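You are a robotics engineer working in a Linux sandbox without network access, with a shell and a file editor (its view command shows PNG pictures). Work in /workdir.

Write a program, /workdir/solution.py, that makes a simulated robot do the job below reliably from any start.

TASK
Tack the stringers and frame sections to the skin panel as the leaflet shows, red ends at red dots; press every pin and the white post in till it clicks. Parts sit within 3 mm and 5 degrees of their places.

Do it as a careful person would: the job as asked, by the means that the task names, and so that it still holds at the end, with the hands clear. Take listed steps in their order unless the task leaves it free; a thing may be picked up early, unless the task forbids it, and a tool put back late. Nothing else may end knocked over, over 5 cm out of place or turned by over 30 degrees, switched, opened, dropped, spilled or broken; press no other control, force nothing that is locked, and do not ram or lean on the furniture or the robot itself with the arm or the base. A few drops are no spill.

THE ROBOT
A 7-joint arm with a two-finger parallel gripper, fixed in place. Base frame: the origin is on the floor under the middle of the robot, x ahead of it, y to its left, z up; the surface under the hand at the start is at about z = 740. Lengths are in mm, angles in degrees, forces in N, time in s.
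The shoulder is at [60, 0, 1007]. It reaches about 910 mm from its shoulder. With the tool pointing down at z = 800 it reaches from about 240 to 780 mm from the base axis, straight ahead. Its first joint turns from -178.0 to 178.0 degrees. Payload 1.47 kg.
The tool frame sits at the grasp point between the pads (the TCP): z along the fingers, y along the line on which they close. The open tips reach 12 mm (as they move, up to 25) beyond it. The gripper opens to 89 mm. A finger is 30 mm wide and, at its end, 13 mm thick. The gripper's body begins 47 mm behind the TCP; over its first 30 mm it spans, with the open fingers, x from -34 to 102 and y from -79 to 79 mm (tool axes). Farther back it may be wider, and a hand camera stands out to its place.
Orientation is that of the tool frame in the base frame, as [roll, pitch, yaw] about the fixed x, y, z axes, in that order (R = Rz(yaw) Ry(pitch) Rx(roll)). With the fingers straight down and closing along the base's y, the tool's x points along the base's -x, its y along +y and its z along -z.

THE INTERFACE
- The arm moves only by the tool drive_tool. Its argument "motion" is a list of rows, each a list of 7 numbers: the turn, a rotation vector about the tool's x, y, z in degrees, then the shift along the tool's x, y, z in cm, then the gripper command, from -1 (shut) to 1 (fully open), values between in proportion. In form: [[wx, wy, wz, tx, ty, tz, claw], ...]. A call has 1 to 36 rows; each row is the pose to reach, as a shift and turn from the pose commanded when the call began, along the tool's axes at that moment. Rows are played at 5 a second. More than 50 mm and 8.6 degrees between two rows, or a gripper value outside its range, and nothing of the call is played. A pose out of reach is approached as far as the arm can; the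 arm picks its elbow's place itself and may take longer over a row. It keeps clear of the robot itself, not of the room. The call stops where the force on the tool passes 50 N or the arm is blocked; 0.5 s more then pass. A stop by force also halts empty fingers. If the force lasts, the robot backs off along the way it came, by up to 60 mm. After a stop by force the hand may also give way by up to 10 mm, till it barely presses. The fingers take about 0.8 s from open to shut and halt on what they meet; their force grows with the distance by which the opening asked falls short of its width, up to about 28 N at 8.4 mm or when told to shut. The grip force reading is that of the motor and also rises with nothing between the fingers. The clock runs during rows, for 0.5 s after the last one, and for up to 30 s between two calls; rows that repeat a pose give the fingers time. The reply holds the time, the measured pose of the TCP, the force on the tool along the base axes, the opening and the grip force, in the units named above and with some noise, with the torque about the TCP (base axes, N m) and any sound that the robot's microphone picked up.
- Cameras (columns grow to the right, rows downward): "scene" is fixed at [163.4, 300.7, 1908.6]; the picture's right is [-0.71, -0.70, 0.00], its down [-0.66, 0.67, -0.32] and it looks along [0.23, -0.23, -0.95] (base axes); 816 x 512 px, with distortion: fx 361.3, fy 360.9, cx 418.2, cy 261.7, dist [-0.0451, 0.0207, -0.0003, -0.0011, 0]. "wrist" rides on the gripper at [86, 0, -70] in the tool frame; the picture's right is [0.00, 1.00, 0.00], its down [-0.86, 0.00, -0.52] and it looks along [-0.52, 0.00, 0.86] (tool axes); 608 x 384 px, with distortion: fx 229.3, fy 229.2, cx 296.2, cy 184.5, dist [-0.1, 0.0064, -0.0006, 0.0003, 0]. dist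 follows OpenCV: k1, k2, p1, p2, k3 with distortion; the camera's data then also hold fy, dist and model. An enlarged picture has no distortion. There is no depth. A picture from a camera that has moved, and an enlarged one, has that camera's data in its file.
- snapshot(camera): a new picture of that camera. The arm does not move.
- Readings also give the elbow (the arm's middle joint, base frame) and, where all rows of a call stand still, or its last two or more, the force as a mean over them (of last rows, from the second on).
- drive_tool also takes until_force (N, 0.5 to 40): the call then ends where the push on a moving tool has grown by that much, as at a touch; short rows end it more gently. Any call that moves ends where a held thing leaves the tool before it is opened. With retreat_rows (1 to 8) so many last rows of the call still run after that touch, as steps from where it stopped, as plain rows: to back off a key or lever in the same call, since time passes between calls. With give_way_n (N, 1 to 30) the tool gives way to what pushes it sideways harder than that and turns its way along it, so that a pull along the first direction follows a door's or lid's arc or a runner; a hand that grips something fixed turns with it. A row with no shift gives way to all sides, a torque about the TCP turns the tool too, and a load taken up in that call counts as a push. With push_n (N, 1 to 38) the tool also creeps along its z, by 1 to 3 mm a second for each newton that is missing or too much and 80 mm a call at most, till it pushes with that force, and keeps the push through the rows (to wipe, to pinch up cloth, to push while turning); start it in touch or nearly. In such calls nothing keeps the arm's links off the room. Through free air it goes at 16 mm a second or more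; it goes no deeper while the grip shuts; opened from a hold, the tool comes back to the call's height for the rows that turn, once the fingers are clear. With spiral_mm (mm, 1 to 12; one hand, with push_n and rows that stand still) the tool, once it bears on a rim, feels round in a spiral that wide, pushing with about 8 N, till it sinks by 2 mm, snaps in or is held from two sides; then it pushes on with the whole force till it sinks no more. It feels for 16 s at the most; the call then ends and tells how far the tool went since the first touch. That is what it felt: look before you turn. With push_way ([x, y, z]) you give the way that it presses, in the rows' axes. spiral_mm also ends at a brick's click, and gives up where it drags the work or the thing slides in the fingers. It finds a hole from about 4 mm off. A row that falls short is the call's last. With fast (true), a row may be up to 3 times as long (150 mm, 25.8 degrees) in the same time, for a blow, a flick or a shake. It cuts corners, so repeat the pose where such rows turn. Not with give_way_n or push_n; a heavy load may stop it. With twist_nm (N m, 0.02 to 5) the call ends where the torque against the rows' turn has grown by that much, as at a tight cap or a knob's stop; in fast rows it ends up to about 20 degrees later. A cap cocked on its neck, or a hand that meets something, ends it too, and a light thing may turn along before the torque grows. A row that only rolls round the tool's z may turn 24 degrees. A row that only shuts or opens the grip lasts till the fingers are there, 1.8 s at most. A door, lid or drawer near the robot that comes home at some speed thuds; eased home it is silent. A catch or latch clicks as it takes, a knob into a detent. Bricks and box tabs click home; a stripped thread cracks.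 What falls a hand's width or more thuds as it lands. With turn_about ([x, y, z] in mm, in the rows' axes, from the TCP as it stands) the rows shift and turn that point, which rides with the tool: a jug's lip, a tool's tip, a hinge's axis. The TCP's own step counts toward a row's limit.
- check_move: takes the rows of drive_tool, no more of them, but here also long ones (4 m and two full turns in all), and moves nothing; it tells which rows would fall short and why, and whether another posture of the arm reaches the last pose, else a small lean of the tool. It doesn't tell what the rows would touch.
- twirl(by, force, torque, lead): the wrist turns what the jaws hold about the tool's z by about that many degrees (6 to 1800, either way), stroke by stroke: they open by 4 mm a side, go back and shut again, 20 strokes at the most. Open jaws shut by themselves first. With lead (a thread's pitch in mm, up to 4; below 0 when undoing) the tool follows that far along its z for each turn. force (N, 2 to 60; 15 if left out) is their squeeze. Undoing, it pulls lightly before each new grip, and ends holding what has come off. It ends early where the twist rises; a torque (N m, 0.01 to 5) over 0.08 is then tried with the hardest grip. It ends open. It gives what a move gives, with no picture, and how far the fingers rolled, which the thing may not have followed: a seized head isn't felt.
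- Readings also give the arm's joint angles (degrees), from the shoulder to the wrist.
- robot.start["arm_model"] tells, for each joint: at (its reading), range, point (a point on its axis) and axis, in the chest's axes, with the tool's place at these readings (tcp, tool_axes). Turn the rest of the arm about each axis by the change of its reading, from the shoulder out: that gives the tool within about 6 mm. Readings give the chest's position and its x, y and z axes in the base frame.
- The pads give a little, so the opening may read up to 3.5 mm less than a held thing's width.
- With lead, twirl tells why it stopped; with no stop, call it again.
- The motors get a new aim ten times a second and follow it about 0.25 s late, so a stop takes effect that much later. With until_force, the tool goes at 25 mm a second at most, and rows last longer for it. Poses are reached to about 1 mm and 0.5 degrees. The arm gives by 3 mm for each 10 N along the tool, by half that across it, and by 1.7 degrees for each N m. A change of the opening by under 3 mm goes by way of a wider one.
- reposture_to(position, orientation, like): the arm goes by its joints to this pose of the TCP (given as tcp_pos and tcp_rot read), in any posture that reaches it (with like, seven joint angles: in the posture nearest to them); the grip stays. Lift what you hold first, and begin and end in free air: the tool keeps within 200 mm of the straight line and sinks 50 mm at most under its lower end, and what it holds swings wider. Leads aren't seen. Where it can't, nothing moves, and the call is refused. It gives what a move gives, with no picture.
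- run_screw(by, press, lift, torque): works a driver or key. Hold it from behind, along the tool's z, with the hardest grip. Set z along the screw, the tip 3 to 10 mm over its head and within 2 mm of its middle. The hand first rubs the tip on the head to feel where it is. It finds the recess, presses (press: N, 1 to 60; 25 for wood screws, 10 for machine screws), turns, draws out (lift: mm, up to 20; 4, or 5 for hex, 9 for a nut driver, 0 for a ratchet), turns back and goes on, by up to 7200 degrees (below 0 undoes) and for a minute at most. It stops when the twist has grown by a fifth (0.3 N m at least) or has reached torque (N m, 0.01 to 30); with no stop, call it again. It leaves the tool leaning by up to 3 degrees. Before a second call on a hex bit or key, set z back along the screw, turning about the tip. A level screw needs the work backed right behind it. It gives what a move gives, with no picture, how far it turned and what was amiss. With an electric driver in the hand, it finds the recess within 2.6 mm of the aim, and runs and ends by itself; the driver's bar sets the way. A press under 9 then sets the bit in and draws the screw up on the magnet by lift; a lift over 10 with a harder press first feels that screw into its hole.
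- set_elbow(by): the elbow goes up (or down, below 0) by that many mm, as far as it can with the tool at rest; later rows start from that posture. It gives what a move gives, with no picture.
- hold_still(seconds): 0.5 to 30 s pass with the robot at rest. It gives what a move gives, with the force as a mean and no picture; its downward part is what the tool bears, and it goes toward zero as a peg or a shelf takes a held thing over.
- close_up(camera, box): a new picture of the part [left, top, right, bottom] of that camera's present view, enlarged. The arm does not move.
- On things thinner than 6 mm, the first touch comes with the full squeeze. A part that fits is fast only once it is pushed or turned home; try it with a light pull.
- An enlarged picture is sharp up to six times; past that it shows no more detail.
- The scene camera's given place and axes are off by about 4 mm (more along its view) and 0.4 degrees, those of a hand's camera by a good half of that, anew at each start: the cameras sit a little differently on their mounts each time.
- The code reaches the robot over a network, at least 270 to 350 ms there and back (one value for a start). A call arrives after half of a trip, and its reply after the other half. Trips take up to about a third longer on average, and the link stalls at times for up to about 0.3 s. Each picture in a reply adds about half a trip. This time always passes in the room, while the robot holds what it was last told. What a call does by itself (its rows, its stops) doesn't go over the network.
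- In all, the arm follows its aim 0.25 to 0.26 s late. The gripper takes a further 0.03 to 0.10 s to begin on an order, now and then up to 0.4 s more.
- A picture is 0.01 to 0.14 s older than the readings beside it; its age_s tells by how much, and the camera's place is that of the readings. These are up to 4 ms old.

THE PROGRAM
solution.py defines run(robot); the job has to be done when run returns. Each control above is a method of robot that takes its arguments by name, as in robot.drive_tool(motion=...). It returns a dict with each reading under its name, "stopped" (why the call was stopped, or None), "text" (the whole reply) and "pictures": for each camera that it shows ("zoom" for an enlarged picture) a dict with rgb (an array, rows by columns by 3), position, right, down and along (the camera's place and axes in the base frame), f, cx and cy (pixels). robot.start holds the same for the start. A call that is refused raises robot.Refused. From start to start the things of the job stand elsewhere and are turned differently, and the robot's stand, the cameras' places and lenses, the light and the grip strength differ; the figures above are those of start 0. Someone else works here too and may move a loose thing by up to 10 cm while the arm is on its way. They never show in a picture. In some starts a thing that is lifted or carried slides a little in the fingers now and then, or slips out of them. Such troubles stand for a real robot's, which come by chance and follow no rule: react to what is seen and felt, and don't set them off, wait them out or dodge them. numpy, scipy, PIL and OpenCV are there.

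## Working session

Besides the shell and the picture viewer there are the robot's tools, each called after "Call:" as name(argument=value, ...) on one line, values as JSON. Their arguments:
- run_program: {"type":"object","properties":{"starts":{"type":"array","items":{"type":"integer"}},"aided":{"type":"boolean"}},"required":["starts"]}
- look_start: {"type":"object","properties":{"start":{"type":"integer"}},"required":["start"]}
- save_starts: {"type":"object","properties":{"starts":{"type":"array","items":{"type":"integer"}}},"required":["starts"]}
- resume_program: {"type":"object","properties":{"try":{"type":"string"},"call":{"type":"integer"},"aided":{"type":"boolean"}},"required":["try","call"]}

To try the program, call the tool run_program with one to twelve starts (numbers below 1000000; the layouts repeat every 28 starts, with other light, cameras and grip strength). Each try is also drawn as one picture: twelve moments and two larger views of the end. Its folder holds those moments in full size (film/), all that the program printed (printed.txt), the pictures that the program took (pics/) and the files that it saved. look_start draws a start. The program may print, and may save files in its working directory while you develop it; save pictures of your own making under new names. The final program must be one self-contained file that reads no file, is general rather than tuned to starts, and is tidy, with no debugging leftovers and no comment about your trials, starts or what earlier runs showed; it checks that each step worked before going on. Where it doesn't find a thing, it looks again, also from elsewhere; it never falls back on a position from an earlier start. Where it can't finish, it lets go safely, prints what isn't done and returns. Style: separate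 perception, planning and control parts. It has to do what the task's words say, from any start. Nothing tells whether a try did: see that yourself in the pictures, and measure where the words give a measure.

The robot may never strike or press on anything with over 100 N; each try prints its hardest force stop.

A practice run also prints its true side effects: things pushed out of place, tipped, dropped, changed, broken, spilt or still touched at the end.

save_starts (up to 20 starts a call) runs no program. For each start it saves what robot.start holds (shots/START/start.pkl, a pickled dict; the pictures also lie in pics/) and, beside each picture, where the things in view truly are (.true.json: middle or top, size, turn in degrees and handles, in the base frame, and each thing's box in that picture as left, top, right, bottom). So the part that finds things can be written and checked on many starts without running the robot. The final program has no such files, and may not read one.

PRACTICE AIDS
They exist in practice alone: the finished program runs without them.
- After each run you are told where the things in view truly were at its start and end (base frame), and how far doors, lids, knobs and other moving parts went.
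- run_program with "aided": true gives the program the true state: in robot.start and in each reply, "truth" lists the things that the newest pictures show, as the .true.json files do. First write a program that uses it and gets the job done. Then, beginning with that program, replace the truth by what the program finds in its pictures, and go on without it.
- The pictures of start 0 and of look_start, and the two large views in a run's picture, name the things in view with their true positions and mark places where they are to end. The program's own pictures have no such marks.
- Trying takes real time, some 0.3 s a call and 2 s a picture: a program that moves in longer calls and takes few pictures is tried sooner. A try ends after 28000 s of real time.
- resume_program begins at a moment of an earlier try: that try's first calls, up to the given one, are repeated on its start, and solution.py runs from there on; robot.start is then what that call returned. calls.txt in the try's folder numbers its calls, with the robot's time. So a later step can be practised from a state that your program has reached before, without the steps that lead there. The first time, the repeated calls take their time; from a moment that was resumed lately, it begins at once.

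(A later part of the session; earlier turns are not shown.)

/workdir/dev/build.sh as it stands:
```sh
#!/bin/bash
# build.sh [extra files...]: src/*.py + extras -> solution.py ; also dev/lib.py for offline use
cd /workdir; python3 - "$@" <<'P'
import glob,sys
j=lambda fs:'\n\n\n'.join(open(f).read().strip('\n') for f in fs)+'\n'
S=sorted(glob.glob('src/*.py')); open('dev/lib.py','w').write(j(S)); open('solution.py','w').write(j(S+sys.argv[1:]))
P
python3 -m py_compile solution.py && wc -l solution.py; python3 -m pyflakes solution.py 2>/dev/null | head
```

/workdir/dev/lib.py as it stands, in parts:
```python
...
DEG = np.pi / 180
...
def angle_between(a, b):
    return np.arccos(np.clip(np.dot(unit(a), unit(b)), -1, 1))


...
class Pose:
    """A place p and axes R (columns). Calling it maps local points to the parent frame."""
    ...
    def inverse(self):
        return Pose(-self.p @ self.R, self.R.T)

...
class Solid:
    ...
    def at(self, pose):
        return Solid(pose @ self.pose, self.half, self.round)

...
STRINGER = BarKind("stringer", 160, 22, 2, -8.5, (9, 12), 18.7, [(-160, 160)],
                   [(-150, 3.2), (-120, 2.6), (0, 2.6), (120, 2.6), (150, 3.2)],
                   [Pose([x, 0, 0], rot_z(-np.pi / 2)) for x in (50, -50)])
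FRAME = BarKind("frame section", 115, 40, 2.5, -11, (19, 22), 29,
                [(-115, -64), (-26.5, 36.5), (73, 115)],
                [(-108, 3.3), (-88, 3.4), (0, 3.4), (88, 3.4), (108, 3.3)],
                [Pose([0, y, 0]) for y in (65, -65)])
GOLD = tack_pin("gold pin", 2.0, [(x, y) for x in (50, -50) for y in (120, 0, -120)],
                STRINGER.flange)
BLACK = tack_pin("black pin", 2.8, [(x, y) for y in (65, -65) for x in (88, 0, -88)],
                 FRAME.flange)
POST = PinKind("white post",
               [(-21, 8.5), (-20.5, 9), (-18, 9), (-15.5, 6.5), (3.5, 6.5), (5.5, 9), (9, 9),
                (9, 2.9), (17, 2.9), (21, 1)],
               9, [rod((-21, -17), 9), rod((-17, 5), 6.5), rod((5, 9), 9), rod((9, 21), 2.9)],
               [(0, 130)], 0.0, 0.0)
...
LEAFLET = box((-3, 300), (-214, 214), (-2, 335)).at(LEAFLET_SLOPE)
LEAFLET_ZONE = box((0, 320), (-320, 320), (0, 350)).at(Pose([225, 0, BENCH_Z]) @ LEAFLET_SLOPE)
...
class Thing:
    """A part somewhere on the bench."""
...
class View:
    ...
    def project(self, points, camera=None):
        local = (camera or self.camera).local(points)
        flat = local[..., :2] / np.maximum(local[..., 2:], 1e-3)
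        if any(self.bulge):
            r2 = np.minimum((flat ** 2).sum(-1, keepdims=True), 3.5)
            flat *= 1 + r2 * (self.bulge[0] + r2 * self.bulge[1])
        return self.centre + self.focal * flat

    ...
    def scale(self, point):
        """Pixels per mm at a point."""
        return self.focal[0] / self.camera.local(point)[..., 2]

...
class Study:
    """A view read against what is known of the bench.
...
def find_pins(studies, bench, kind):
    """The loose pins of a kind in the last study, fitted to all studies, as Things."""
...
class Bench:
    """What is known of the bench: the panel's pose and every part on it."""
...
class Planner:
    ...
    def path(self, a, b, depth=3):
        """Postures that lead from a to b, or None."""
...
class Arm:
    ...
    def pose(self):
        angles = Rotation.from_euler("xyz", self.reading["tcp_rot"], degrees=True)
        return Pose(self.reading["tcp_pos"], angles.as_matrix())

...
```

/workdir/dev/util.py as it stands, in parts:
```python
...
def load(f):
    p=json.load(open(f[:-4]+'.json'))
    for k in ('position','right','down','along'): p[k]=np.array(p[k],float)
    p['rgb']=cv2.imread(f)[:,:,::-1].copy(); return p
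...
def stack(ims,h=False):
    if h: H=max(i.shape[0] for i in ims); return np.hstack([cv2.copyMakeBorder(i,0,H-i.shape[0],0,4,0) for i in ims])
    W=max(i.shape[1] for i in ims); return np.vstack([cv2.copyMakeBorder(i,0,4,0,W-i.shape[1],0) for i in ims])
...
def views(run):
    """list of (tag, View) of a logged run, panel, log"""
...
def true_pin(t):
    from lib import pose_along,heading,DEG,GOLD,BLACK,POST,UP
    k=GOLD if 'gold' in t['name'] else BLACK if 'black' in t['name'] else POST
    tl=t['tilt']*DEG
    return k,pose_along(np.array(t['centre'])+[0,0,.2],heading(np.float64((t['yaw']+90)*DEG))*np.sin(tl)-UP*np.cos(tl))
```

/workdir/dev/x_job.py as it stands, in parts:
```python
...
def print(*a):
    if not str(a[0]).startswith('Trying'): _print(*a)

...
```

```bash
cd /workdir; cat src/60_arm.py src/70_lookout.py
```

```text
# ======================================================================================
# Control: the arm, the gripper and the hand camera
# ======================================================================================

class Arm:
    """Moves the robot and keeps track of where it has been told to be."""

    def __init__(self, robot):
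        self.robot = robot
        self.kin = Kinematics(robot.start)
        self.reading = robot.start
        self.aim = self.pose
        self.opening = self.gap
        self.heard = ""

    @property
    def pose(self):
        angles = Rotation.from_euler("xyz", self.reading["tcp_rot"], degrees=True)
        return Pose(self.reading["tcp_pos"], angles.as_matrix())

    @property
    def joints(self):
        return np.radians(self.reading["joint angles"])

    @property
    def gap(self):
        return self.reading["finger_gap"]

    @property
    def force(self):
        return np.array(self.reading.get("mean force") or self.reading["contact_force"])

    def _note(self, reply):
        self.reading = reply
        self.heard += str(reply.get("heard") or "")
        return reply["stopped"]

    def _rows(self, goal, step, opening):
        shift, twist = self.aim.offset(goal)
        count = int(max(np.linalg.norm(shift) / step, np.linalg.norm(twist) / (7 * DEG))) + 1
        count = min(count, 32)
        claw = float(np.clip((opening + 0.3) / 44.4 - 1, -1, 1)) if opening > 0 else -1.0
        return [[*(twist * t / DEG).tolist(), *(shift * t / 10).tolist(), claw]
                for t in np.arange(1, count + 1) / count]

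    def can_slide(self, goal):
        reply = self.robot.check_move(motion=self._rows(goal, 20, self.opening))
        return not reply.get("would fall short")

    def slide(self, goal, step=30.0, opening=None, rest=0, **options):
        """Move the tool straight to a pose. Returns why it stopped early, or None."""
        if opening is not None:
            self.opening = opening
        rows = self._rows(goal, step, self.opening)
        stopped = self._note(self.robot.drive_tool(motion=rows + rows[-1:] * rest, **options))
        astray = np.linalg.norm(self.pose.p - goal.p) > 2.5 and np.linalg.norm(self.force) < 3
        self.aim = self.pose if stopped or astray or "push_n" in options else goal
        return stopped

    def trim(self):
        """Take out what the tool still lacks of its aim."""
        goal = self.aim
        shift, twist = self.pose.offset(goal)
        if np.linalg.norm(shift) > 0.7 or np.linalg.norm(twist) > 0.3 * DEG:
            self.slide(goal, rest=1)

    def way(self, direction):
        """A direction in the axes of the rows."""
        return (direction @ self.aim.R).tolist()

    def settle(self):
        self._note(self.robot.hold_still(seconds=0.5))

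    def grip(self, opening):
        self.slide(self.aim, opening=opening, rest=1)

    def hop(self, q, pose=None):
        """Go by the joints to a posture. Returns False if the robot refuses."""
        pose = pose or self.kin.tool(q)
        try:
            stopped = self._note(self.robot.reposture_to(
                position=pose.p.tolist(), like=np.degrees(q).tolist(),
                orientation=Rotation.from_matrix(pose.R).as_euler("xyz", degrees=True).tolist()))
        except self.robot.Refused:
            return False
        self.aim = self.pose if stopped else pose
        if stopped:
            raise Trouble(f"a move was stopped: {stopped}")
        return True

    def travel(self, planner, pose, q):
        """Go through free air to a pose and posture. Returns whether the arm got there."""
        path = planner.path(self.joints, q) or []
        refusals = 0
        while path and refusals < 4:
            if abs(path[0] - self.joints).max() > 150 * DEG:
                path.insert(0, (self.joints + path[0]) / 2)
            elif self.hop(path[0], pose if len(path) == 1 else None):
                path.pop(0)
                if not path:
                    return True
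            else:
                refusals += 1
                path.insert(0, (self.joints + path[0]) / 2)
        return False


class HandCamera:
    """Takes enlarged pictures with the wrist camera, placed by the tool's own readings."""

    def __init__(self, arm):
        self.arm = arm
        self.lens = arm.robot.start["pictures"]["wrist"]
        self.mount = arm.pose.inverse() @ View(self.lens).camera
        self.correction = Pose()

    def shoot(self, points):
        """A picture just wide enough for these points."""
        self.arm.settle()
        whole = View(self.lens)
        whole.camera = self.arm.pose @ self.mount
        size = np.array(whole.rgb.shape[1::-1], float)
        seen = np.clip(whole.project(points), 0, size)
        low, high = seen.min(0), seen.max(0)
        half = size / 2 * np.clip(((high - low) / size).max(), 1 / 6, 1)
        middle = np.clip((low + high) / 2, half, size - half)
        corners = np.r_[np.ceil(middle - half), np.floor(middle + half)].astype(int)
        reply = self.arm.robot.close_up(camera="wrist", box=corners.tolist())
        picture = dict(reply["pictures"]["zoom"], position=whole.camera.p)
        return View(picture, self.correction, self.arm.pose, self.arm.gap)


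# ======================================================================================
# Control: carrying the camera about to find things
# ======================================================================================

SURVEY_TILES = [(-85, -490), (195, -490), (195, -230), (-85, -230), (-60, 0), (130, 0),
                (-85, 230), (195, 230), (195, 490), (-85, 490)]


class Missing(Trouble):
    """A thing is not where it was thought to be."""

    def __init__(self, thing, what="is not where it was seen"):
        super().__init__(f"a {thing.kind.name} {what}")
        self.thing = thing


class Lookout:
    """Takes the hand camera to where it sees what is asked for."""

    def __init__(self, arm, bench):
        self.arm, self.bench = arm, bench
        self.camera = HandCamera(arm)

    def planner(self):
        return Planner(self.arm.kin, self.bench.obstacles())

    def face(self, target, distance, toward=UP, facings=None):
        """Bring the camera to a distance from a target, about in the direction `toward`."""
        planner = self.planner()
        for farther in (0, 50, 120):
            for pose, q in planner.viewpoints(self.camera.mount, target, distance + farther,
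                                              self.arm.joints, toward, facings)[:4]:
                if self.arm.travel(planner, pose, q):
                    return
        raise Trouble("no place to look from")

    def around(self, target, radius):
        return self.camera.shoot(target + radius * heading(np.arange(8) * np.pi / 4))

    def in_hand(self, hold):
        """A picture of the pin between the fingers."""
        room = box((-36, 36), (-12, 12), (-12, 12))
        return self.camera.shoot(room.at(self.arm.pose @ hold.part).corners())

    def locate_panel(self):
        """Find the panel from above, then measure it and the camera's mounting together."""
        level = NOMINAL_BENCH_HEIGHT - BENCH_Z
        patch = green_patch([View(p) for p in self.arm.robot.start["pictures"].values()], level)
        guesses = [] if patch is None else [patch.mean(0)]
        guesses += list(450 * heading(np.radians([0, 50, -50, 100, -100])) + level * UP)
        for guess in guesses:
            for _ in range(2):
                self.face(guess, 400)
                view = self.around(guess, 420)
                self.bench.panel = find_panel(view, level)
                if self.bench.panel and self._measure_panel():
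                    return
                self.bench.panel = None
                patch = green_patch([view], level)
                if patch is None:
                    break
                guess = patch.mean(0)
        raise Trouble("the skin panel is not found")

    def _measure_panel(self):
        panel, views = self.bench.panel, []
        ahead = bearing(panel.axis)
        for x, y, toward, facing in ((0, 70, (0, 0, 1), 0), (0, 55, (0, 0.7, 1), 90),
                                     (0, 0, (0.6, 0, 1), 0), (0, -55, (0, -0.7, 1), -90),
                                     (0, -70, (0, 0, 1), 0)):
            target = panel([x, y, 0])
            self.face(target, 225, panel.R @ unit(toward),
                      ahead + (facing + np.array([0, 25, -25])) * DEG)
            views.append(self.around(target, 105))
        try:
            panel, _, _ = calibrate(views, panel, 9)
            self.bench.panel, self.camera.correction, error = calibrate(views, panel, 7)
        except Trouble:
            return False
        return error < 0.5

    def survey(self, lean=(0.0, 0.0)):
        """Look over the whole bench, leaning a little as asked, and note every loose part."""
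        panel, views = self.bench.panel, []
        for x, y in SURVEY_TILES:
            try:
                self.face(panel([x, y, BENCH_Z]), 370, panel.R @ unit([*lean, 1]),
                          bearing(panel.axis) + np.radians([0, 15, -15, 40, -40]))
            except Trouble:
                continue
            views.append(self.camera.shoot(panel(
                [(x + a, y + b, BENCH_Z) for a in (-140, 140) for b in (-190, 190)])))
        self.bench.things = [thing for thing in self.bench.things if thing.placed]
        studies = [Study(view, self.bench) for view in views]
        if self.bench.leaflet is LEAFLET_ZONE:
            self.bench.leaflet = find_leaflet(studies, panel)
        note_bars(studies, self.bench)
        for view in views:
            note_pins(Study(view, self.bench), self.bench)

    def search(self, point):
        """Look widely round a point, and note what lies there now."""
        self.face(point, 380)
        view = self.around(point, 250)
        note_bars([Study(view, self.bench, self.bench.loose())], self.bench)
        note_pins(Study(self.around(point, 150), self.bench), self.bench)

    def inspect_bar(self, bar):
        """Measure a bar on its holes, seen from the side of its flange."""
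        self.face(bar.pose.p, 260, unit(UP - 0.35 * bar.pose.R[:, 1]),
                  bearing(bar.pose.axis) + np.radians([90, -90, 60, -60, 120, -120]))
        study = Study(self.camera.shoot(bar.corners), self.bench, [bar])
        pose, holes = fit_bar([study], bar.kind, bar.pose)
        if holes < 3:
            raise Missing(bar)
        bar.pose = pose

    def inspect_pin(self, pin):
        """Measure a pin from both sides, and note its neighbours. Returns it as seen now."""
        across, studies = pose_along(pin.pose.p, pin.pose.axis).R[:, 1], []
        across *= np.sign(across @ (self.arm.pose.p - pin.pose.p)) or 1
        for side in (0.5, -0.5):
            self.face(pin.pose.p, 200, unit(UP + side * across))
            studies.append(Study(self.around(pin.pose.p, 75), self.bench))
            note_pins(studies[-1], self.bench)
            seen = self.bench.nearest(pin.kind, pin.pose.p, 30)
            if seen is None:
                raise Missing(pin)
            pin = seen
        pin.pose, pin.score = pin_from_two_sides(studies, self.bench, pin)
        if pin.score < 0.5:
            raise Missing(pin)
        return pin

    def confirm(self, thing):
        """From the hover above a thing, check that it is still there and refine its pose."""
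        if isinstance(thing.kind, BarKind):
            study = Study(self.around(thing.pose.p, 60), self.bench, [thing])
            nominal, seen = bar_holes([study], thing.kind, thing.pose, 3).transpose(1, 0, 2)
            if not len(seen) or abs(seen - nominal).max() > 1.8:
                raise Missing(thing)
            thing.pose = thing.pose.nudged([(seen - nominal)[:, 0].mean(), 0, 0, 0, 0, 0])
        else:
            study = Study(self.around(thing.pose.p, 45), self.bench)
            pose, score = pin_nearby(study, self.bench, thing)
            if score < 0.45 or np.linalg.norm(pose.p - thing.pose.p) > 3:
                raise Missing(thing)
            thing.pose = pose
```

```bash
cd /workdir; cat src/75_hands.py src/80_job.py; cat dev/x_log.py dev/x_job.py dev/x_note.py dev/util.py dev/res.py
```

```text
# ======================================================================================
# Control: taking up, carrying, setting and pressing
# ======================================================================================

FEELING_PATTERN = [(0, 0), (2.3, 0), (-2.3, 0), (0, 2), (0, -2), (4.6, 0), (-4.6, 0)]


class Worker:
    """Handles one thing at a time, and checks each step by sight, touch or sound."""

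    def __init__(self, arm, bench, lookout):
        self.arm, self.bench, self.lookout = arm, bench, lookout
        self.held = self.hold = self.origin = self.as_gripped = None

    def planner(self, thing):
        return GraspPlanner(self.arm.kin, self.bench, thing)

    def hover(self, visit):
        """Go to the hover above a visit, with whatever is held."""
        load = None
        if self.held is not None:
            load = self.hold.part(np.vstack([solid.surface() for solid in self.held.kind.solids]))
        planner = Planner(self.arm.kin, self.bench.obstacles([self.held]), load)
        if not self.arm.travel(planner, visit.pose.raised(HOVER), visit.posture):
            raise Trouble("no free way to the next place")
        self.arm.settle()
        self.check_grip()

    def check_grip(self):
        if self.held is not None and self.arm.gap < self.hold.width - 4.5:
            thing, self.held, self.hold = self.held, None, None
            thing.pose = Pose([*self.arm.pose.p[:2], self.bench.top], thing.pose.R)
            raise Missing(thing, "has left the fingers")

    def approach(self, pose):
        """Go down to a pose in what should be free air."""
        stopped = self.arm.slide(pose, 15, until_force=10)
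        self.check_grip()
        if not stopped:
            self.arm.trim()

    def lower(self, pose, force, step=3.0):
        """Go gently down to a pose, or till something resists. Returns the height left."""
        for _ in range(4):
            before = self.arm.pose.p[2]
            stopped = self.arm.slide(pose, step, until_force=force)
            self.check_grip()
            if not stopped or before - self.arm.pose.p[2] < 1.0:
                break
        return self.arm.pose.p[2] - pose.p[2]

    def rise(self, by=HOVER):
        self.arm.slide(self.arm.aim.raised(by), 15)

    def take(self, thing, hold, visit):
        """Take a thing up in a planned hold."""
        self.arm.grip(visit.opening)
        self.hover(visit)
        self.lookout.confirm(thing)
        pose = hold.tool(thing.pose)
        self.approach(pose.raised(17))
        gripped = self.lower(pose, 4, 4) < 1.5
        if gripped:
            self.arm.grip(0)
            gripped = -4 < self.arm.gap - hold.width < 1.5
        if not gripped:
            self.bench.failed_grips.append(pose)
            self.arm.grip(visit.opening)
            self.rise()
            raise Missing(thing, "was not gripped")
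        self.held, self.hold, self.origin = thing, hold, thing.pose
        if isinstance(thing.kind, PinKind):
            self.as_gripped = self.lookout.in_hand(hold)
        self.rise()
        self.check_grip()

    def release(self, pose, opening):
        """Open the fingers, note that the held thing has this pose, and lift the hand clear."""
        self.arm.grip(opening)
        self.held.pose = pose
        self.held = self.hold = None
        self.rise()

    def seat_bar(self, place):
        """Lower the held bar on its dowels."""
        bar = self.held
        visit = self.planner(bar).placing(self.hold, place, self.arm.joints)
        if visit is None:
            raise Trouble(f"the {bar.kind.name} cannot be brought to its place in this hold")
        self.hover(visit)
        self.approach(visit.pose.raised(17))
        left = self.lower(visit.pose.raised(-3), 10) - 3
        note('bar', left)
        if left > 2:
            self.arm.slide(self.arm.aim, rest=3, push_n=12, spiral_mm=4)
            left = self.arm.pose.p[2] - visit.pose.p[2]
            note('spiral', left)
        if left > 2:
            raise Trouble(f"the {bar.kind.name} does not go over its dowels")
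        self.release(place, visit.opening)
        bar.placed = True

    def check_hold(self, in_hole=False):
        """Check that the held pin still sits as it was gripped; a hole hides its point."""
        slide, swing, head, point = movement_in_hand(
            self.as_gripped, self.lookout.in_hand(self.hold), self.held.kind, self.hold.part)
        note('m', slide, swing / DEG, int(100 * head), int(100 * point))
        if in_hole:
            steady = head > 0.2 and abs(slide) < 4.5
        else:
            steady = min(head, point) > 0.22 and abs(slide) < 2.5 and abs(swing) < 7 * DEG
        if not steady:
            raise Trouble(f"the {self.held.kind.name} has moved in the fingers")

    def set_pin(self, place, visit):
        """Put the held pin into its hole and press it home."""
        pin = self.held
        self.hover(visit)
        self.arm.heard = ""
        ahead = unit(visit.pose.axis * [1, 1, 0])
        for along, across in FEELING_PATTERN:
            self.check_hold()
            pose = visit.pose.shifted(along * ahead + across * np.cross(UP, ahead))
            self.approach(pose.raised(pin.kind.shank + 5 - visit.shortfall))
            left = visit.shortfall + self.lower(pose, 6, 2)
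            note('in', left, visit.shortfall)
            if left < 8:
                self.check_hold(in_hole=True)
                self.release(place.raised(max(left, 0)), visit.opening)
                return self.press(pin, place)
            self.arm.slide(pose.raised(HOVER), 15)
        raise Trouble(f"the {pin.kind.name} does not find its hole")

    def press(self, pin, place):
        """Press on the head of a pin that stands in its hole, till it clicks."""
        visit = self.planner(pin).pressing(place, self.arm.joints)
        if visit is None:
            raise Missing(pin, "cannot be pressed")
        self.arm.grip(0)
        self.hover(visit)
        self.approach(visit.pose.raised(12))
        for force in (18, 26, 34):
            self.arm.slide(visit.pose.raised(-14), 2, until_force=force)
            self.arm.settle()
            left = self.arm.pose.p[2] - visit.pose.p[2]
            note('press', left, self.arm.heard)
            if "snap" in self.arm.heard or left < 1:
                break
        self.arm.slide(visit.pose.raised(HOVER), 15)
        if not ("snap" in self.arm.heard and abs(left) < 3 or abs(left) < 1):
            raise Missing(pin, "did not click")
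        pin.pose, pin.placed = place, True

    def lay_down(self):
        """Lay the held thing down: a bar where it was, a pin where it is easy to take up."""
        thing, planner = self.held, self.planner(self.held)
        if isinstance(thing.kind, BarKind):
            pose, visit = self.origin, planner.placing(self.hold, self.origin, self.arm.joints)
        else:
            pose, visit = planner.laying(self.hold, self.arm.joints)
        if visit is None:
            raise Trouble("no free spot on the bench")
        self.hover(visit)
        self.approach(visit.pose.raised(14))
        self.lower(visit.pose, 3)
        self.release(pose, visit.opening)

    def back_off(self):
        """Lift the hand if it is low among the things on the bench."""
        missing = self.bench.top + 110 - self.arm.pose.p[2]
        if missing > 0:
            self.rise(missing)

    def put_away(self):
        """Empty the hand after a step that did not work."""
        self.back_off()
        self.check_grip()
        if self.held is not None:
            self.lay_down()

    def let_go(self):
        """Set down whatever is held, straight below if there is no better spot."""
        try:
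            self.put_away()
        except Trouble:
            if self.held is not None:
                below = self.arm.aim.raised(self.bench.top + 20 - self.arm.aim.p[2])
                self.arm.slide(below, 15, until_force=4)
                self.release(self.arm.pose @ self.hold.part, self.hold.width + RELEASE_PLAY)
# ======================================================================================
# The job
# ======================================================================================

ORDER = (STRINGER, GOLD, FRAME, BLACK, POST)


class Job:
    """The leaflet's steps in their order, each tried again until it has worked."""

    def __init__(self, robot):
        self.arm, self.bench = Arm(robot), Bench()
        self.lookout = Lookout(self.arm, self.bench)
        self.worker = Worker(self.arm, self.bench, self.lookout)

    def work(self):
        self.lookout.locate_panel()
        self.lookout.survey()
        for kind in ORDER:
            for place in kind.places:
                self.fill(kind, self.bench.panel @ place)

    def finish(self):
        """Leave the hand empty and well clear of the work."""
        self.worker.let_go()
        self.worker.rise(max(0.0, self.bench.top + 220 - self.arm.pose.p[2]))

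    def undone(self):
        counts = {kind: len(kind.places) - len(self.bench.of(kind, placed=True)) for kind in ORDER}
        return [f"{count} x {kind.name}" for kind, count in counts.items() if count]

    def fill(self, kind, place):
        """Bring a part of this kind to a place, looking the bench over anew when none is left.

        A spot where things went wrong is tried again only after the next look round.
        """
        step = self.place_bar if isinstance(kind, BarKind) else self.place_pin
        for round_ in range(4):
            if round_:
                self.lookout.survey(0.35 * heading(np.float64(2.1 * round_))[:2])
            for _ in range(8):
                things = [thing for thing in self.bench.of(kind, placed=False)
                          if self.bench.misses_at(thing) < 2 + round_]
                if things and self.attempt(step, things, place):
                    return
        raise Trouble(f"a {kind.name} could not be set")

    def attempt(self, step, *arguments):
        """Do a step, and tidy up after it if it fails. Returns whether it worked."""
        try:
            step(*arguments)
            return True
        except Trouble as trouble:
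            print("Trying again:", trouble)
            note('TROUBLE', str(trouble))
            self.recover(trouble)
            return False

    def recover(self, trouble):
        for _ in range(3):
            try:
                self.worker.put_away()
                if isinstance(trouble, Missing):
                    self.bench.forget(trouble.thing)
                    self.bench.misses.append(trouble.thing.pose.p)
                    self.lookout.search(trouble.thing.pose.p)
                return
            except Trouble as further:
                note('FURTHER', str(further))
                trouble = further
        if self.worker.held is not None:
            raise trouble

    def place_bar(self, bars, place):
        bar = min(bars, key=lambda bar: np.linalg.norm(bar.pose.p - place.p))
        self.lookout.inspect_bar(bar)
        planner = self.worker.planner(bar)

        def placing_cost(hold):
            visit = planner.placing(hold, place)
            return visit.cost if visit else np.inf
        hold, visit = planner.best_taking(bar_holds(bar.kind), self.arm.joints, placing_cost)
        if hold is None:
            raise Missing(bar, "cannot be gripped where it lies")
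        self.worker.take(bar, hold, visit)
        self.worker.seat_bar(place)

    def place_pin(self, pins, place):
        kind = pins[0].kind
        direct, carrying = setting_holds(kind), carrying_holds(kind)
        setting = functools.lru_cache(None)(
            lambda hold: self.worker.planner(None).setting(hold, place))

        def setting_cost(hold):
            return setting(hold).cost if setting(hold) else np.inf

        def plan(pin):
            """(rank, hold, visit): rank 0 to set the pin at once, 1 to lay it elsewhere first."""
            planner = self.worker.planner(pin)
            hold, visit = planner.best_taking(direct, self.arm.joints, setting_cost)
            if hold is not None and visit.cost < 4:
                return 0, hold, visit
            hold, visit = planner.best_taking(carrying, self.arm.joints)
            return (1 if hold else 9), hold, visit

        def promise(pin):
            rank, hold, visit = plan(pin)
            in_the_way = self.bench.level_under(pin.pose.p) > self.bench.top
            return (rank + 0.6 * self.bench.misses_at(pin) - 2 * in_the_way
                    + (0.1 * (hold.cost + visit.cost) if hold else 0))
        pin = min(pins, key=promise)
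        for _ in range(3):
            pin = self.lookout.inspect_pin(pin)
            rank, hold, visit = plan(pin)
            note('\n' + kind.name[:5], *self.bench.panel.local(pin.pose.p).round().astype(int), int(100 * pin.score), 'DS'[rank] if hold else 'X', hold and hold.cost, visit and visit.cost, visit and visit.opening)
            if hold is None:
                raise Missing(pin, "cannot be gripped where it lies")
            self.worker.take(pin, hold, visit)
            if rank == 0:
                visit = self.worker.planner(pin).setting(hold, place, self.arm.joints)
                return self.worker.set_pin(place, visit)
            self.worker.lay_down()
        raise Trouble(f"a {kind.name} does not stay where it is laid")




def run(robot):
    job = Job(robot)
    try:
        job.work()
    except (Trouble, robot.Refused) as trouble:
        print("Stopped:", trouble)
    finally:
        job.finish()
    print("Not done: " + ", ".join(job.undone()) if job.undone() else "All parts are set.")


import json, time
class Logged:
    """dev wrapper: logs calls, refusals and picture metadata"""
    def __init__(s, robot):
        s.r = robot; s.log = {'pics': [], 'refused': [], 'calls': []}; s.tag = ''; s.last = robot.start; s.truth = {}; s.n = 0
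    def __getattr__(s, k):
        a = getattr(s.r, k)
        if k in ('start', 'Refused'): return a
        def call(**kw):
            s.n += 1
            try:
                r = a(**kw)
            except s.r.Refused as e:
                s.log['refused'].append(dict(n=s.n, k=k, kw=kw, q=s.last['joint angles'], why=str(e)))
                raise
            if k == 'check_move': return r
            if 'tcp_pos' in r: s.last = r
            s.log['calls'].append(dict(n=s.n, k=k, tag=s.tag, kw={x: (y if x != 'motion' else [len(y), y[-1]]) for x, y in kw.items()}, **{x: r.get(x) for x in ('time', 'tcp_pos', 'tcp_rot', 'contact_force', 'mean force', 'ft_torque', 'finger_gap', 'finger_force', 'joint angles', 'stopped', 'heard')}))
            if k in ('close_up', 'snapshot'):
                s.log['pics'].append(dict(n=s.n, tag=s.tag, truth=r.get('truth'), pos=s.last['tcp_pos'], rot=s.last['tcp_rot'], gap=s.last['finger_gap']))
            return r
        return call
    def save(s): json.dump(s.log, open('log.json', 'w'))

import traceback
def guarded(f):
    def run(robot):
        robot = Logged(robot); t0 = time.time(); c0 = time.process_time()
        try: f(robot)
        except Exception as e:
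            open('error.txt', 'w').write(traceback.format_exc()); print('EXC', repr(e), traceback.extract_tb(e.__traceback__)[-1].lineno)
        robot.save()
        print('wall', round(time.time() - t0), 'cpu', round(time.process_time() - c0), 'refused', len(robot.log['refused']))
    return run
NOTES = []
ROBOT = []
JOB = []
def note(*a):
    NOTES.append(' '.join(f'{x:.1f}' if isinstance(x, (float, np.floating)) else str(x) for x in a) + f' @{ROBOT[0].n};')

_in_hand = Lookout.in_hand
def in_hand(s, hold):
    r = s.arm.robot; r.tag = 'hand'; v = _in_hand(s, hold); r.tag = ''
    w = JOB[0].worker; r.log['pics'][-1].update(hold=[hold.part.p.tolist(), hold.part.R.tolist()], kind=w.held.kind.name)
    return v
Lookout.in_hand = in_hand
_init = Job.__init__
def init(s, robot):
    _init(s, robot); JOB[:] = [s]
Job.__init__ = init
_survey = Lookout.survey
def survey(s, *a):
    s.arm.robot.tag = 'survey'; _survey(s, *a); s.arm.robot.tag = ''
    note('\nsurvey', *[f'{k.name[0]}{len(s.bench.of(k, False))}' for k in ORDER])
Lookout.survey = survey
_recover = Job.recover
def recover(s, trouble):
    r = s.arm.robot
    if 'truth' in r.start:
        r.tag = 'truth'; r.snapshot(camera='scene'); r.tag = ''
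    _recover(s, trouble)
Job.recover = recover
_run = run
_print = print
def print(*a):
    if not str(a[0]).startswith('Trying'): _print(*a)

@guarded
def run(robot):
    np.set_printoptions(precision=1, suppress=True); ROBOT[:] = [robot]
    try: _run(robot)
    finally:
        job = JOB[0]
        open('notes.txt', 'w').write(' '.join(NOTES) + '\n')
        _print('troubles', sum('TROUBLE' in n for n in NOTES))
        P = job.bench.panel; C = job.lookout.camera.correction
        robot.log['mount'] = job.lookout.camera.mount.p.tolist(); robot.log['panel'] = [P.p.tolist(), P.R.tolist()]; robot.log['corr'] = [C.p.tolist(), C.R.tolist()]
NOTES = []
ROBOT = []
JOB = []
def note(*a):
    NOTES.append(' '.join(f'{x:.1f}' if isinstance(x, (float, np.floating)) else str(x) for x in a) + f' @{ROBOT[0].n};')
import json,cv2,numpy as np,glob,pickle
def load(f):
    p=json.load(open(f[:-4]+'.json'))
    for k in ('position','right','down','along'): p[k]=np.array(p[k],float)
    p['rgb']=cv2.imread(f)[:,:,::-1].copy(); return p
def pics(run):
    d=sorted(glob.glob('/workdir/runs/'+run+'*'))[-1]
    return {f.split('/')[-1][:-4]:load(f) for f in sorted(glob.glob(d+'/pics/*.png'))}
from scipy.spatial.transform import Rotation as Rot
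def cam(p,x=None):
    R=np.array([p['right'],p['down'],p['along']]).T; U,_,V=np.linalg.svd(R); R=U@V
    if x is None: return p['position'],R
    return p['position']+R@x[:3],R@Rot.from_rotvec(x[3:6]).as_matrix()
def proj(p,X,x=None):
    c,R=cam(p,x); w=(np.asarray(X,float)-c)@R; a=w[...,0]/w[...,2]; b=w[...,1]/w[...,2]
    k=p.get('dist',[0,0]); r2=a*a+b*b; d=1+k[0]*r2+k[1]*r2*r2
    return np.stack([p['cx']-.25+p['f']*a*d,p['cy']-.25+p['f']*b*d],-1)
def plane(p,o,ea,eb,ra,rb,s,x=None,grid=10):
    A,B=np.meshgrid(np.arange(ra[0],ra[1],1/s),np.arange(rb[0],rb[1],1/s))
    X=np.array(o)+A[...,None]*np.array(ea)+B[...,None]*np.array(eb); uv=proj(p,X,x).astype(np.float32)
    im=cv2.remap(p['rgb'],uv[...,0],uv[...,1],cv2.INTER_CUBIC)[:,:,::-1].copy()
    if grid:
        for a in range(int(np.ceil(ra[0]/grid))*grid,int(ra[1]),grid):
            u=int(round((a-ra[0])*s)); im[::4,min(u,im.shape[1]-1)]=(255,0,0); cv2.putText(im,str(a),(u+1,10),0,.33,(255,0,255),1)
        for b in range(int(np.ceil(rb[0]/grid))*grid,int(rb[1]),grid):
            v=int(round((b-rb[0])*s)); im[min(v,im.shape[0]-1),::4]=(255,0,0); cv2.putText(im,str(b),(1,v-1),0,.33,(255,0,255),1)
    return im
def stack(ims,h=False):
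    if h: H=max(i.shape[0] for i in ims); return np.hstack([cv2.copyMakeBorder(i,0,H-i.shape[0],0,4,0) for i in ims])
    W=max(i.shape[1] for i in ims); return np.vstack([cv2.copyMakeBorder(i,0,4,0,W-i.shape[1],0) for i in ims])
def true_panel(s):
    from lib import Pose,rot_z
    T=json.load(open(f'/workdir/shots/{s}/pics/000_scene.true.json'))['things']+json.load(open(f'/workdir/shots/{s}/pics/000_wrist.true.json'))['things']
    fr=[t for t in T if t['name']=='frame section']
    a=np.radians(round((fr[0]['yaw']+90)/45)*45); R=rot_z(a)
    c=max((np.array(t['centre']) for t in fr),key=lambda c:c@R[:,1])
    return Pose(np.r_[(c+R@[-35.3,236,0])[:2],762.4],R)
def views(run):
    """list of (tag, View) of a logged run, panel, log"""
    from lib import Pose,View
    d=sorted(glob.glob('/workdir/runs/'+run+'*'))[-1]; L=json.load(open(d+'/log.json'))
    C=Pose(*L['corr']) if 'corr' in L else None; out=[]
    fs=sorted(glob.glob(d+'/pics/*zoom.png'),key=lambda f:int(f.split('/')[-1].split('_')[0]))
    for f,m in zip(fs,[p for p in L['pics'] if p['tag']!='truth']):
        T=Pose(m['pos'],Rot.from_euler('xyz',m['rot'],degrees=True).as_matrix()); v=View(dict(load(f),position=T(L.get('mount',[85.66,0,-70.25]))),C,T,m['gap']); v.tag=m['tag']; v.file=f; v.n=m['n']; v.meta=m; out.append(v)
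    return out,(Pose(*L['panel']) if 'panel' in L else None),L
def true_pin(t):
    from lib import pose_along,heading,DEG,GOLD,BLACK,POST,UP
    k=GOLD if 'gold' in t['name'] else BLACK if 'black' in t['name'] else POST
    tl=t['tilt']*DEG
    return k,pose_along(np.array(t['centre'])+[0,0,.2],heading(np.float64((t['yaw']+90)*DEG))*np.sin(tl)-UP*np.cos(tl))
import sys,json,glob
L=json.load(open(glob.glob('/workdir/runs/'+sys.argv[1]+'*')[0]+'/log.json'))
open('/workdir/dev/x_res.py','w').write(f'''
def resumed(robot, placed={sys.argv[2]}):
    start = dict(robot.start); start['pictures'] = robot.snapshot(camera='wrist')['pictures']
    robot.start = start
    job = Job(robot); b = job.bench; arm = job.arm
    arm.opening = 0 if arm.reading['finger_force'] > 15 else arm.gap
    b.panel = Pose(*{L['panel']}); job.lookout.camera.correction = Pose(*{L['corr']}); job.lookout.camera.mount.p = np.array({L['mount']})
    b.leaflet = LEAFLET.at(Pose([250, -10, BENCH_Z]))
    b.things = [Thing(k, b.panel @ p, placed=True) for k in ORDER for p in k.places][:placed]
    return job
''')
```

```bash
cd /workdir; cat dev/x_drop.py dev/t10.py; ls runs | tr '\n' ' '; python3 - <<'P'
import json,glob
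for d in sorted(glob.glob('runs/042*')):
    L=json.load(open(d+'/log.json'))
    ps=[p for p in L['pics'] if p['tag']!='truth']
    print(d,len(ps))
    seen=set()
    for i,p in enumerate(ps):
        if p['tag']=='case':
            c=p['case']; k=(c['name'],tuple(c['centre']))
            if k not in seen:
                seen.add(k); print('  ',i,{x:c[x] for x in c if x in('name','centre','yaw','tilt')})
P
```

```text
@guarded
def run(robot):
    ROBOT[:] = [robot]; job = Job(robot); arm, b, lo, w = job.arm, job.bench, job.lookout, job.worker
    lo.locate_panel(); lo.survey(); P = b.panel; rng = np.random.default_rng(int(abs(P.p[1]) * 1000))
    robot.log.update(mount=lo.camera.mount.p.tolist(), panel=[P.p.tolist(), P.R.tolist()], corr=[lo.camera.correction.p.tolist(), lo.camera.correction.R.tolist()], leaflet=[b.leaflet.pose.p.tolist(), b.leaflet.pose.R.tolist()])
    def shots(th, name, near):
        robot.tag = 'truth'; T = [t for t in robot.snapshot(camera='wrist')['truth'] + robot.snapshot(camera='scene')['truth'] if name in t['name']]
        others = [o.pose.p for o in b.of(th.kind) if o is not th]
        T = [t for t in T if all(np.linalg.norm(t['centre'] - p) > 25 for p in others)]
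        t = min(T, key=lambda t: np.linalg.norm(t['centre'] - near)); c = np.array(t['centre']); bar = isinstance(th.kind, BarKind)
        side = heading(np.float64((t['yaw'] + 90 * (th.kind is STRINGER)) * DEG)); print(name[:5], P.local(c).round(), t['tilt'], end='; ')
        b.forget(th); robot.tag = 'case'
        for s, d, r in ((0, 380, 250 if bar else 150), (0, 290, 170), (.7, 290, 170), (-.7, 290, 170)) if bar else ((0, 380, 150), (.5, 200, 75), (-.5, 200, 75)):
            try: lo.face(c, d, unit(UP + s * side))
            except Trouble: continue
            lo.around(c, r); robot.log['pics'][-1].update(case=t, things=[(o.kind.name, o.pose.p.tolist(), o.pose.R.tolist(), o.placed) for o in b.things])
        robot.tag = ''
        b.things.append(Thing(th.kind, Pose(c - [0, 0, 11] * np.array(bar), rot_z(bearing(side) - np.pi / 2))))
        b.things[-1].old = True
    for kind, name in ((GOLD, 'gold'), (BLACK, 'black'), (POST, 'post'), (GOLD, 'gold'), (STRINGER, 'stringer'), (FRAME, 'frame'), (STRINGER, 'stringer'), (FRAME, 'frame')):
        for th in [t for t in b.of(kind, False) if not hasattr(t, 'old')]:
            try:
                bar = isinstance(kind, BarKind)
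                if bar: lo.inspect_bar(th)
                else: th = lo.inspect_pin(th)
                hold, v = w.planner(th).best_taking(bar_holds(kind) if bar else carrying_holds(kind), arm.joints)
                if hold is None: continue
                w.take(th, hold, v)
                goal = P([rng.uniform(-70, 70), rng.uniform(-120, 120), 0])
                if bar: goal = goal + (th.pose.p - goal) * rng.uniform(0, .9)
                R = turn(arm.aim.R[:, 0] * rng.choice([-1, 1]) * rng.uniform(25, 70) * DEG * bar) @ arm.aim.R
                arm.slide(arm.aim.raised(40)); arm.slide(Pose([*goal[:2], 885 if bar else 850], rot_z(rng.uniform(-.6, .6) * bar) @ R), until_force=15)
                arm.slide(arm.aim.nudged([0, 0, -60 * bar, 0, 0, 0]), 45, opening=88, rest=3); w.held = None; arm.slide(arm.aim.raised(60))
                shots(th, name, goal); break
            except Trouble as e:
                print('T', e, end='; '); w.held = None; arm.grip(88); w.back_off()
import sys; sys.path.insert(0,'dev')
from lib import *; from util import *
ims=[]
for run,p in (('021_start6',(156,597,768)),('021_start7',(328,155,756))):
    V,P,L=views(run); row=[]; p=np.array(p,float); B=Bench(P)
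    for v in V:
        if v.tag=='survey' and len(row)<6:
            S=Study(v,B)
            uv=v.project(p); h,w=v.rgb.shape[:2]
            if 20<uv[0]<w-20 and 20<uv[1]<h-20:
                crop=lambda a:cv2.resize(cv2.getRectSubPix(a,(70,70),tuple(map(float,uv))),None,fx=2.5,fy=2.5,interpolation=cv2.INTER_NEAREST)
                l=S.likeness[GOLD]; g=np.dstack([np.nan_to_num(l,nan=.5)*255,np.nan_to_num(l)*255,np.nan_to_num(l)*255]).astype(np.uint8); g[S.foreign]//=2
                row.append(stack([crop(v.rgb.astype(np.uint8)[...,::-1].copy()),crop(g)]))
                F=[t for t in find_pins([S],B,GOLD) if np.linalg.norm(t.pose.p-p)<40]
                print(v.n,'scale %.1f'%v.scale(p),[(t.pose.p.round(),t.pose.axis.round(2),round(t.score,2),S.shows_well(t)) for t in F])
    ims.append(stack(row,True))
cv2.imwrite('pics/a.png',stack(ims))
002_start0 003_start0 004_start0 005_start0 006_start0 007_start0 008_start0 009_start0 010_start0 012_start0 013_start0 016_start7 017_start0 017_start10 017_start2 017_start3 017_start5 017_start6 017_start7 017_start8 018_start0 019_start0 020_start0 020_start1 020_start3 021_start0 021_start1 021_start2 021_start6 021_start7 021_start8 022_start8 023_start8 024_start8 025_start8 026_start0 027_start0 028_start0 029_start0 030_start0 031_start1 032_start0 033_start0 034_start0 035_start0 036_start0 037_start0 038_start0 039_start0 040_start0 041_start0 042_start3 042_start33 042_start6 042_start7 042_start8 runs/042_start3 68
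   20 {'name': 'gold tack pin', 'centre': [358.0, 122.0, 768.0], 'yaw': -102.0, 'tilt': 87}
   27 {'name': 'black tack pin', 'centre': [426.0, 117.0, 768.0], 'yaw': -11.0, 'tilt': 87}
   34 {'name': 'white cable post', 'centre': [405.0, 178.0, 771.0], 'yaw': 52.0, 'tilt': 91}
   41 {'name': 'gold tack pin', 'centre': [471.0, 165.0, 768.0], 'yaw': -38.0, 'tilt': 87}
   46 {'name': 'stringer', 'centre': [463.0, 311.0, 750.0], 'yaw': -8.0, 'tilt': 73}
   52 {'name': 'frame section', 'centre': [405.0, 40.0, 767.0], 'yaw': 73.0, 'tilt': 129}
   58 {'name': 'stringer', 'centre': [432.0, 315.0, 767.0], 'yaw': 3.0, 'tilt': 94}
   64 {'name': 'frame section', 'centre': [470.0, -148.0, 754.0], 'yaw': 69.0, 'tilt': 157}
runs/042_start33 34
   20 {'name': 'gold tack pin', 'centre': [403.0, 46.0, 768.0], 'yaw': -39.0, 'tilt': 87}
   27 {'name': 'black tack pin', 'centre': [497.0, 31.0, 768.0], 'yaw': 150.0, 'tilt': 87}
runs/042_start6 68
   20 {'name': 'gold tack pin', 'centre': [404.0, 345.0, 768.0], 'yaw': -144.0, 'tilt': 87}
   27 {'name': 'black tack pin', 'centre': [401.0, 426.0, 768.0], 'yaw': -119.0, 'tilt': 87}
   34 {'name': 'white cable post', 'centre': [295.0, 368.0, 771.0], 'yaw': 69.0, 'tilt': 90}
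   41 {'name': 'gold tack pin', 'centre': [335.0, 334.0, 768.0], 'yaw': -148.0, 'tilt': 87}
   46 {'name': 'stringer', 'centre': [311.0, 393.0, 766.0], 'yaw': -13.0, 'tilt': 133}
   52 {'name': 'frame section', 'centre': [557.0, 243.0, 776.0], 'yaw': 163.0, 'tilt': 109}
   58 {'name': 'stringer', 'centre': [289.0, 459.0, 764.0], 'yaw': -14.0, 'tilt': 129}
   64 {'name': 'frame section', 'centre': [480.0, 269.0, 767.0], 'yaw': 148.0, 'tilt': 129}
runs/042_start7 34
   20 {'name': 'gold tack pin', 'centre': [467.0, 12.0, 768.0], 'yaw': -113.0, 'tilt': 87}
   27 {'name': 'black tack pin', 'centre': [500.0, 98.0, 768.0], 'yaw': 24.0, 'tilt': 87}
runs/042_start8 38
   20 {'name': 'gold tack pin', 'centre': [482.0, 26.0, 768.0], 'yaw': 124.0, 'tilt': 87}
   31 {'name': 'black tack pin', 'centre': [436.0, -260.0, 768.0], 'yaw': 149.0, 'tilt': 87}
```

```bash
cd /workdir; dev/build.sh >/dev/null; cat > dev/t20.py <<'P'
import sys; sys.path.insert(0,'dev')
from lib import *; from util import *
KINDS={k.name:k for k in (STRINGER,FRAME,GOLD,BLACK,POST)}
def bench_of(v,P,L):
    B=Bench(P); B.leaflet=LEAFLET.at(Pose(*L['leaflet'])@LEAFLET.pose.inverse()) if 'leaflet' in L else LEAFLET_ZONE
    B.things=[Thing(KINDS[n],Pose(p,R),placed=pl) for n,p,R,pl in v.meta.get('things',[])]
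    return B
def likes(S,mats):
    out=[]
    for m in mats:
        l=S.likeness[m]; g=np.dstack([np.nan_to_num(l,nan=.5)*255,np.nan_to_num(l)*255,np.nan_to_num(l)*255]).astype(np.uint8); out.append(g)
    return out
if __name__=='__main__':
    rows=[]
    for run in ('042_start3','042_start6','042_start7','042_start8','042_start33'):
        V,P,L=views(run); row=[]
        for v in V:
            if v.tag=='case' and 'case' in v.meta and ('pin' in v.meta['case']['name'] or 'post' in v.meta['case']['name']):
                c=v.meta['case']; k,pose=true_pin(c); B=bench_of(v,P,L); S=Study(v,B)
                F=[t for t in find_pins([S],B,k) if np.linalg.norm(t.pose.p-pose.p)<30]
                print(run,v.n,k.name,'%.1f'%v.scale(pose.p),[(np.linalg.norm(t.pose.p-pose.p).round(1),int(angle_between(t.pose.axis,pose.axis)/DEG),round(t.score,2)) for t in F])
                if len(row)<9 and v.scale(pose.p)>0:
                    uv=v.project(pose.p); n=int(70*v.scale(pose.p))
                    crop=lambda a:cv2.resize(cv2.getRectSubPix(a,(n,n),tuple(map(float,uv))),(120,120))
                    row.append(stack([crop(v.rgb.astype(np.uint8)[...,::-1].copy()),crop(likes(S,[k])[0])]))
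        rows.append(stack(row,True))
    cv2.imwrite('pics/a.png',stack(rows))
P
python3 dev/t20.py
```

```text
042_start3 77 gold pin 1.1 [(np.float64(0.9), 0, np.float64(0.9))]
042_start3 80 gold pin 2.3 [(np.float64(1.2), 1, np.float64(0.81))]
042_start3 83 gold pin 2.5 [(np.float64(0.9), 2, np.float64(0.58))]
042_start3 110 black pin 1.2 [(np.float64(1.1), 0, np.float64(0.88))]
042_start3 114 black pin 2.4 [(np.float64(0.5), 1, np.float64(0.53))]
042_start3 117 black pin 2.4 [(np.float64(0.6), 1, np.float64(0.53))]
042_start6 74 gold pin 1.2 [(np.float64(0.7), 0, np.float64(0.88))]
042_start6 77 gold pin 2.4 [(np.float64(0.8), 0, np.float64(0.79))]
042_start6 80 gold pin 2.3 [(np.float64(1.0), 1, np.float64(0.89))]
042_start6 107 black pin 1.2 [(np.float64(1.0), 1, np.float64(0.86))]
042_start6 110 black pin 2.4 [(np.float64(2.3), 3, np.float64(0.47))]
042_start6 113 black pin 2.5 [(np.float64(1.6), 0, np.float64(0.48))]
042_start6 140 white post 1.1 [(np.float64(0.2), 1, np.float64(0.62))]
042_start6 143 white post 2.5 [(np.float64(1.2), 0, np.float64(0.93))]
042_start6 146 white post 2.4 [(np.float64(0.6), 0, np.float64(1.0))]
042_start6 173 gold pin 1.2 [(np.float64(0.9), 174, np.float64(0.81))]
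042_start6 176 gold pin 2.4 [(np.float64(1.2), 173, np.float64(0.49))]
042_start6 179 gold pin 2.3 [(np.float64(1.3), 173, np.float64(0.81))]
042_start7 74 gold pin 1.2 [(np.float64(2.0), 2, np.float64(0.79))]
042_start7 78 gold pin 2.3 [(np.float64(1.4), 2, np.float64(0.59))]
042_start7 81 gold pin 2.4 [(np.float64(0.8), 1, np.float64(0.53))]
042_start7 108 black pin 1.2 [(np.float64(1.3), 1, np.float64(0.92))]
042_start7 111 black pin 2.3 []
042_start7 114 black pin 2.2 [(np.float64(1.6), 1, np.float64(0.42))]
042_start8 75 gold pin 1.2 [(np.float64(0.7), 166, np.float64(0.85))]
042_start8 78 gold pin 2.5 [(np.float64(0.9), 166, np.float64(0.59))]
042_start8 81 gold pin 2.3 [(np.float64(1.5), 166, np.float64(0.75))]
042_start8 130 black pin 1.1 [(np.float64(0.7), 1, np.float64(0.88))]
042_start8 134 black pin 2.3 [(np.float64(0.8), 3, np.float64(0.6))]
042_start8 137 black pin 2.2 [(np.float64(0.4), 1, np.float64(0.67))]
042_start33 77 gold pin 1.1 [(np.float64(0.9), 0, np.float64(0.9))]
042_start33 80 gold pin 2.3 [(np.float64(1.2), 1, np.float64(0.81))]
042_start33 83 gold pin 2.5 [(np.float64(0.9), 2, np.float64(0.58))]
042_start33 110 black pin 1.2 [(np.float64(1.1), 0, np.float64(0.88))]
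042_start33 114 black pin 2.4 [(np.float64(0.5), 1, np.float64(0.53))]
042_start33 117 black pin 2.4 [(np.float64(0.6), 1, np.float64(0.53))]
```

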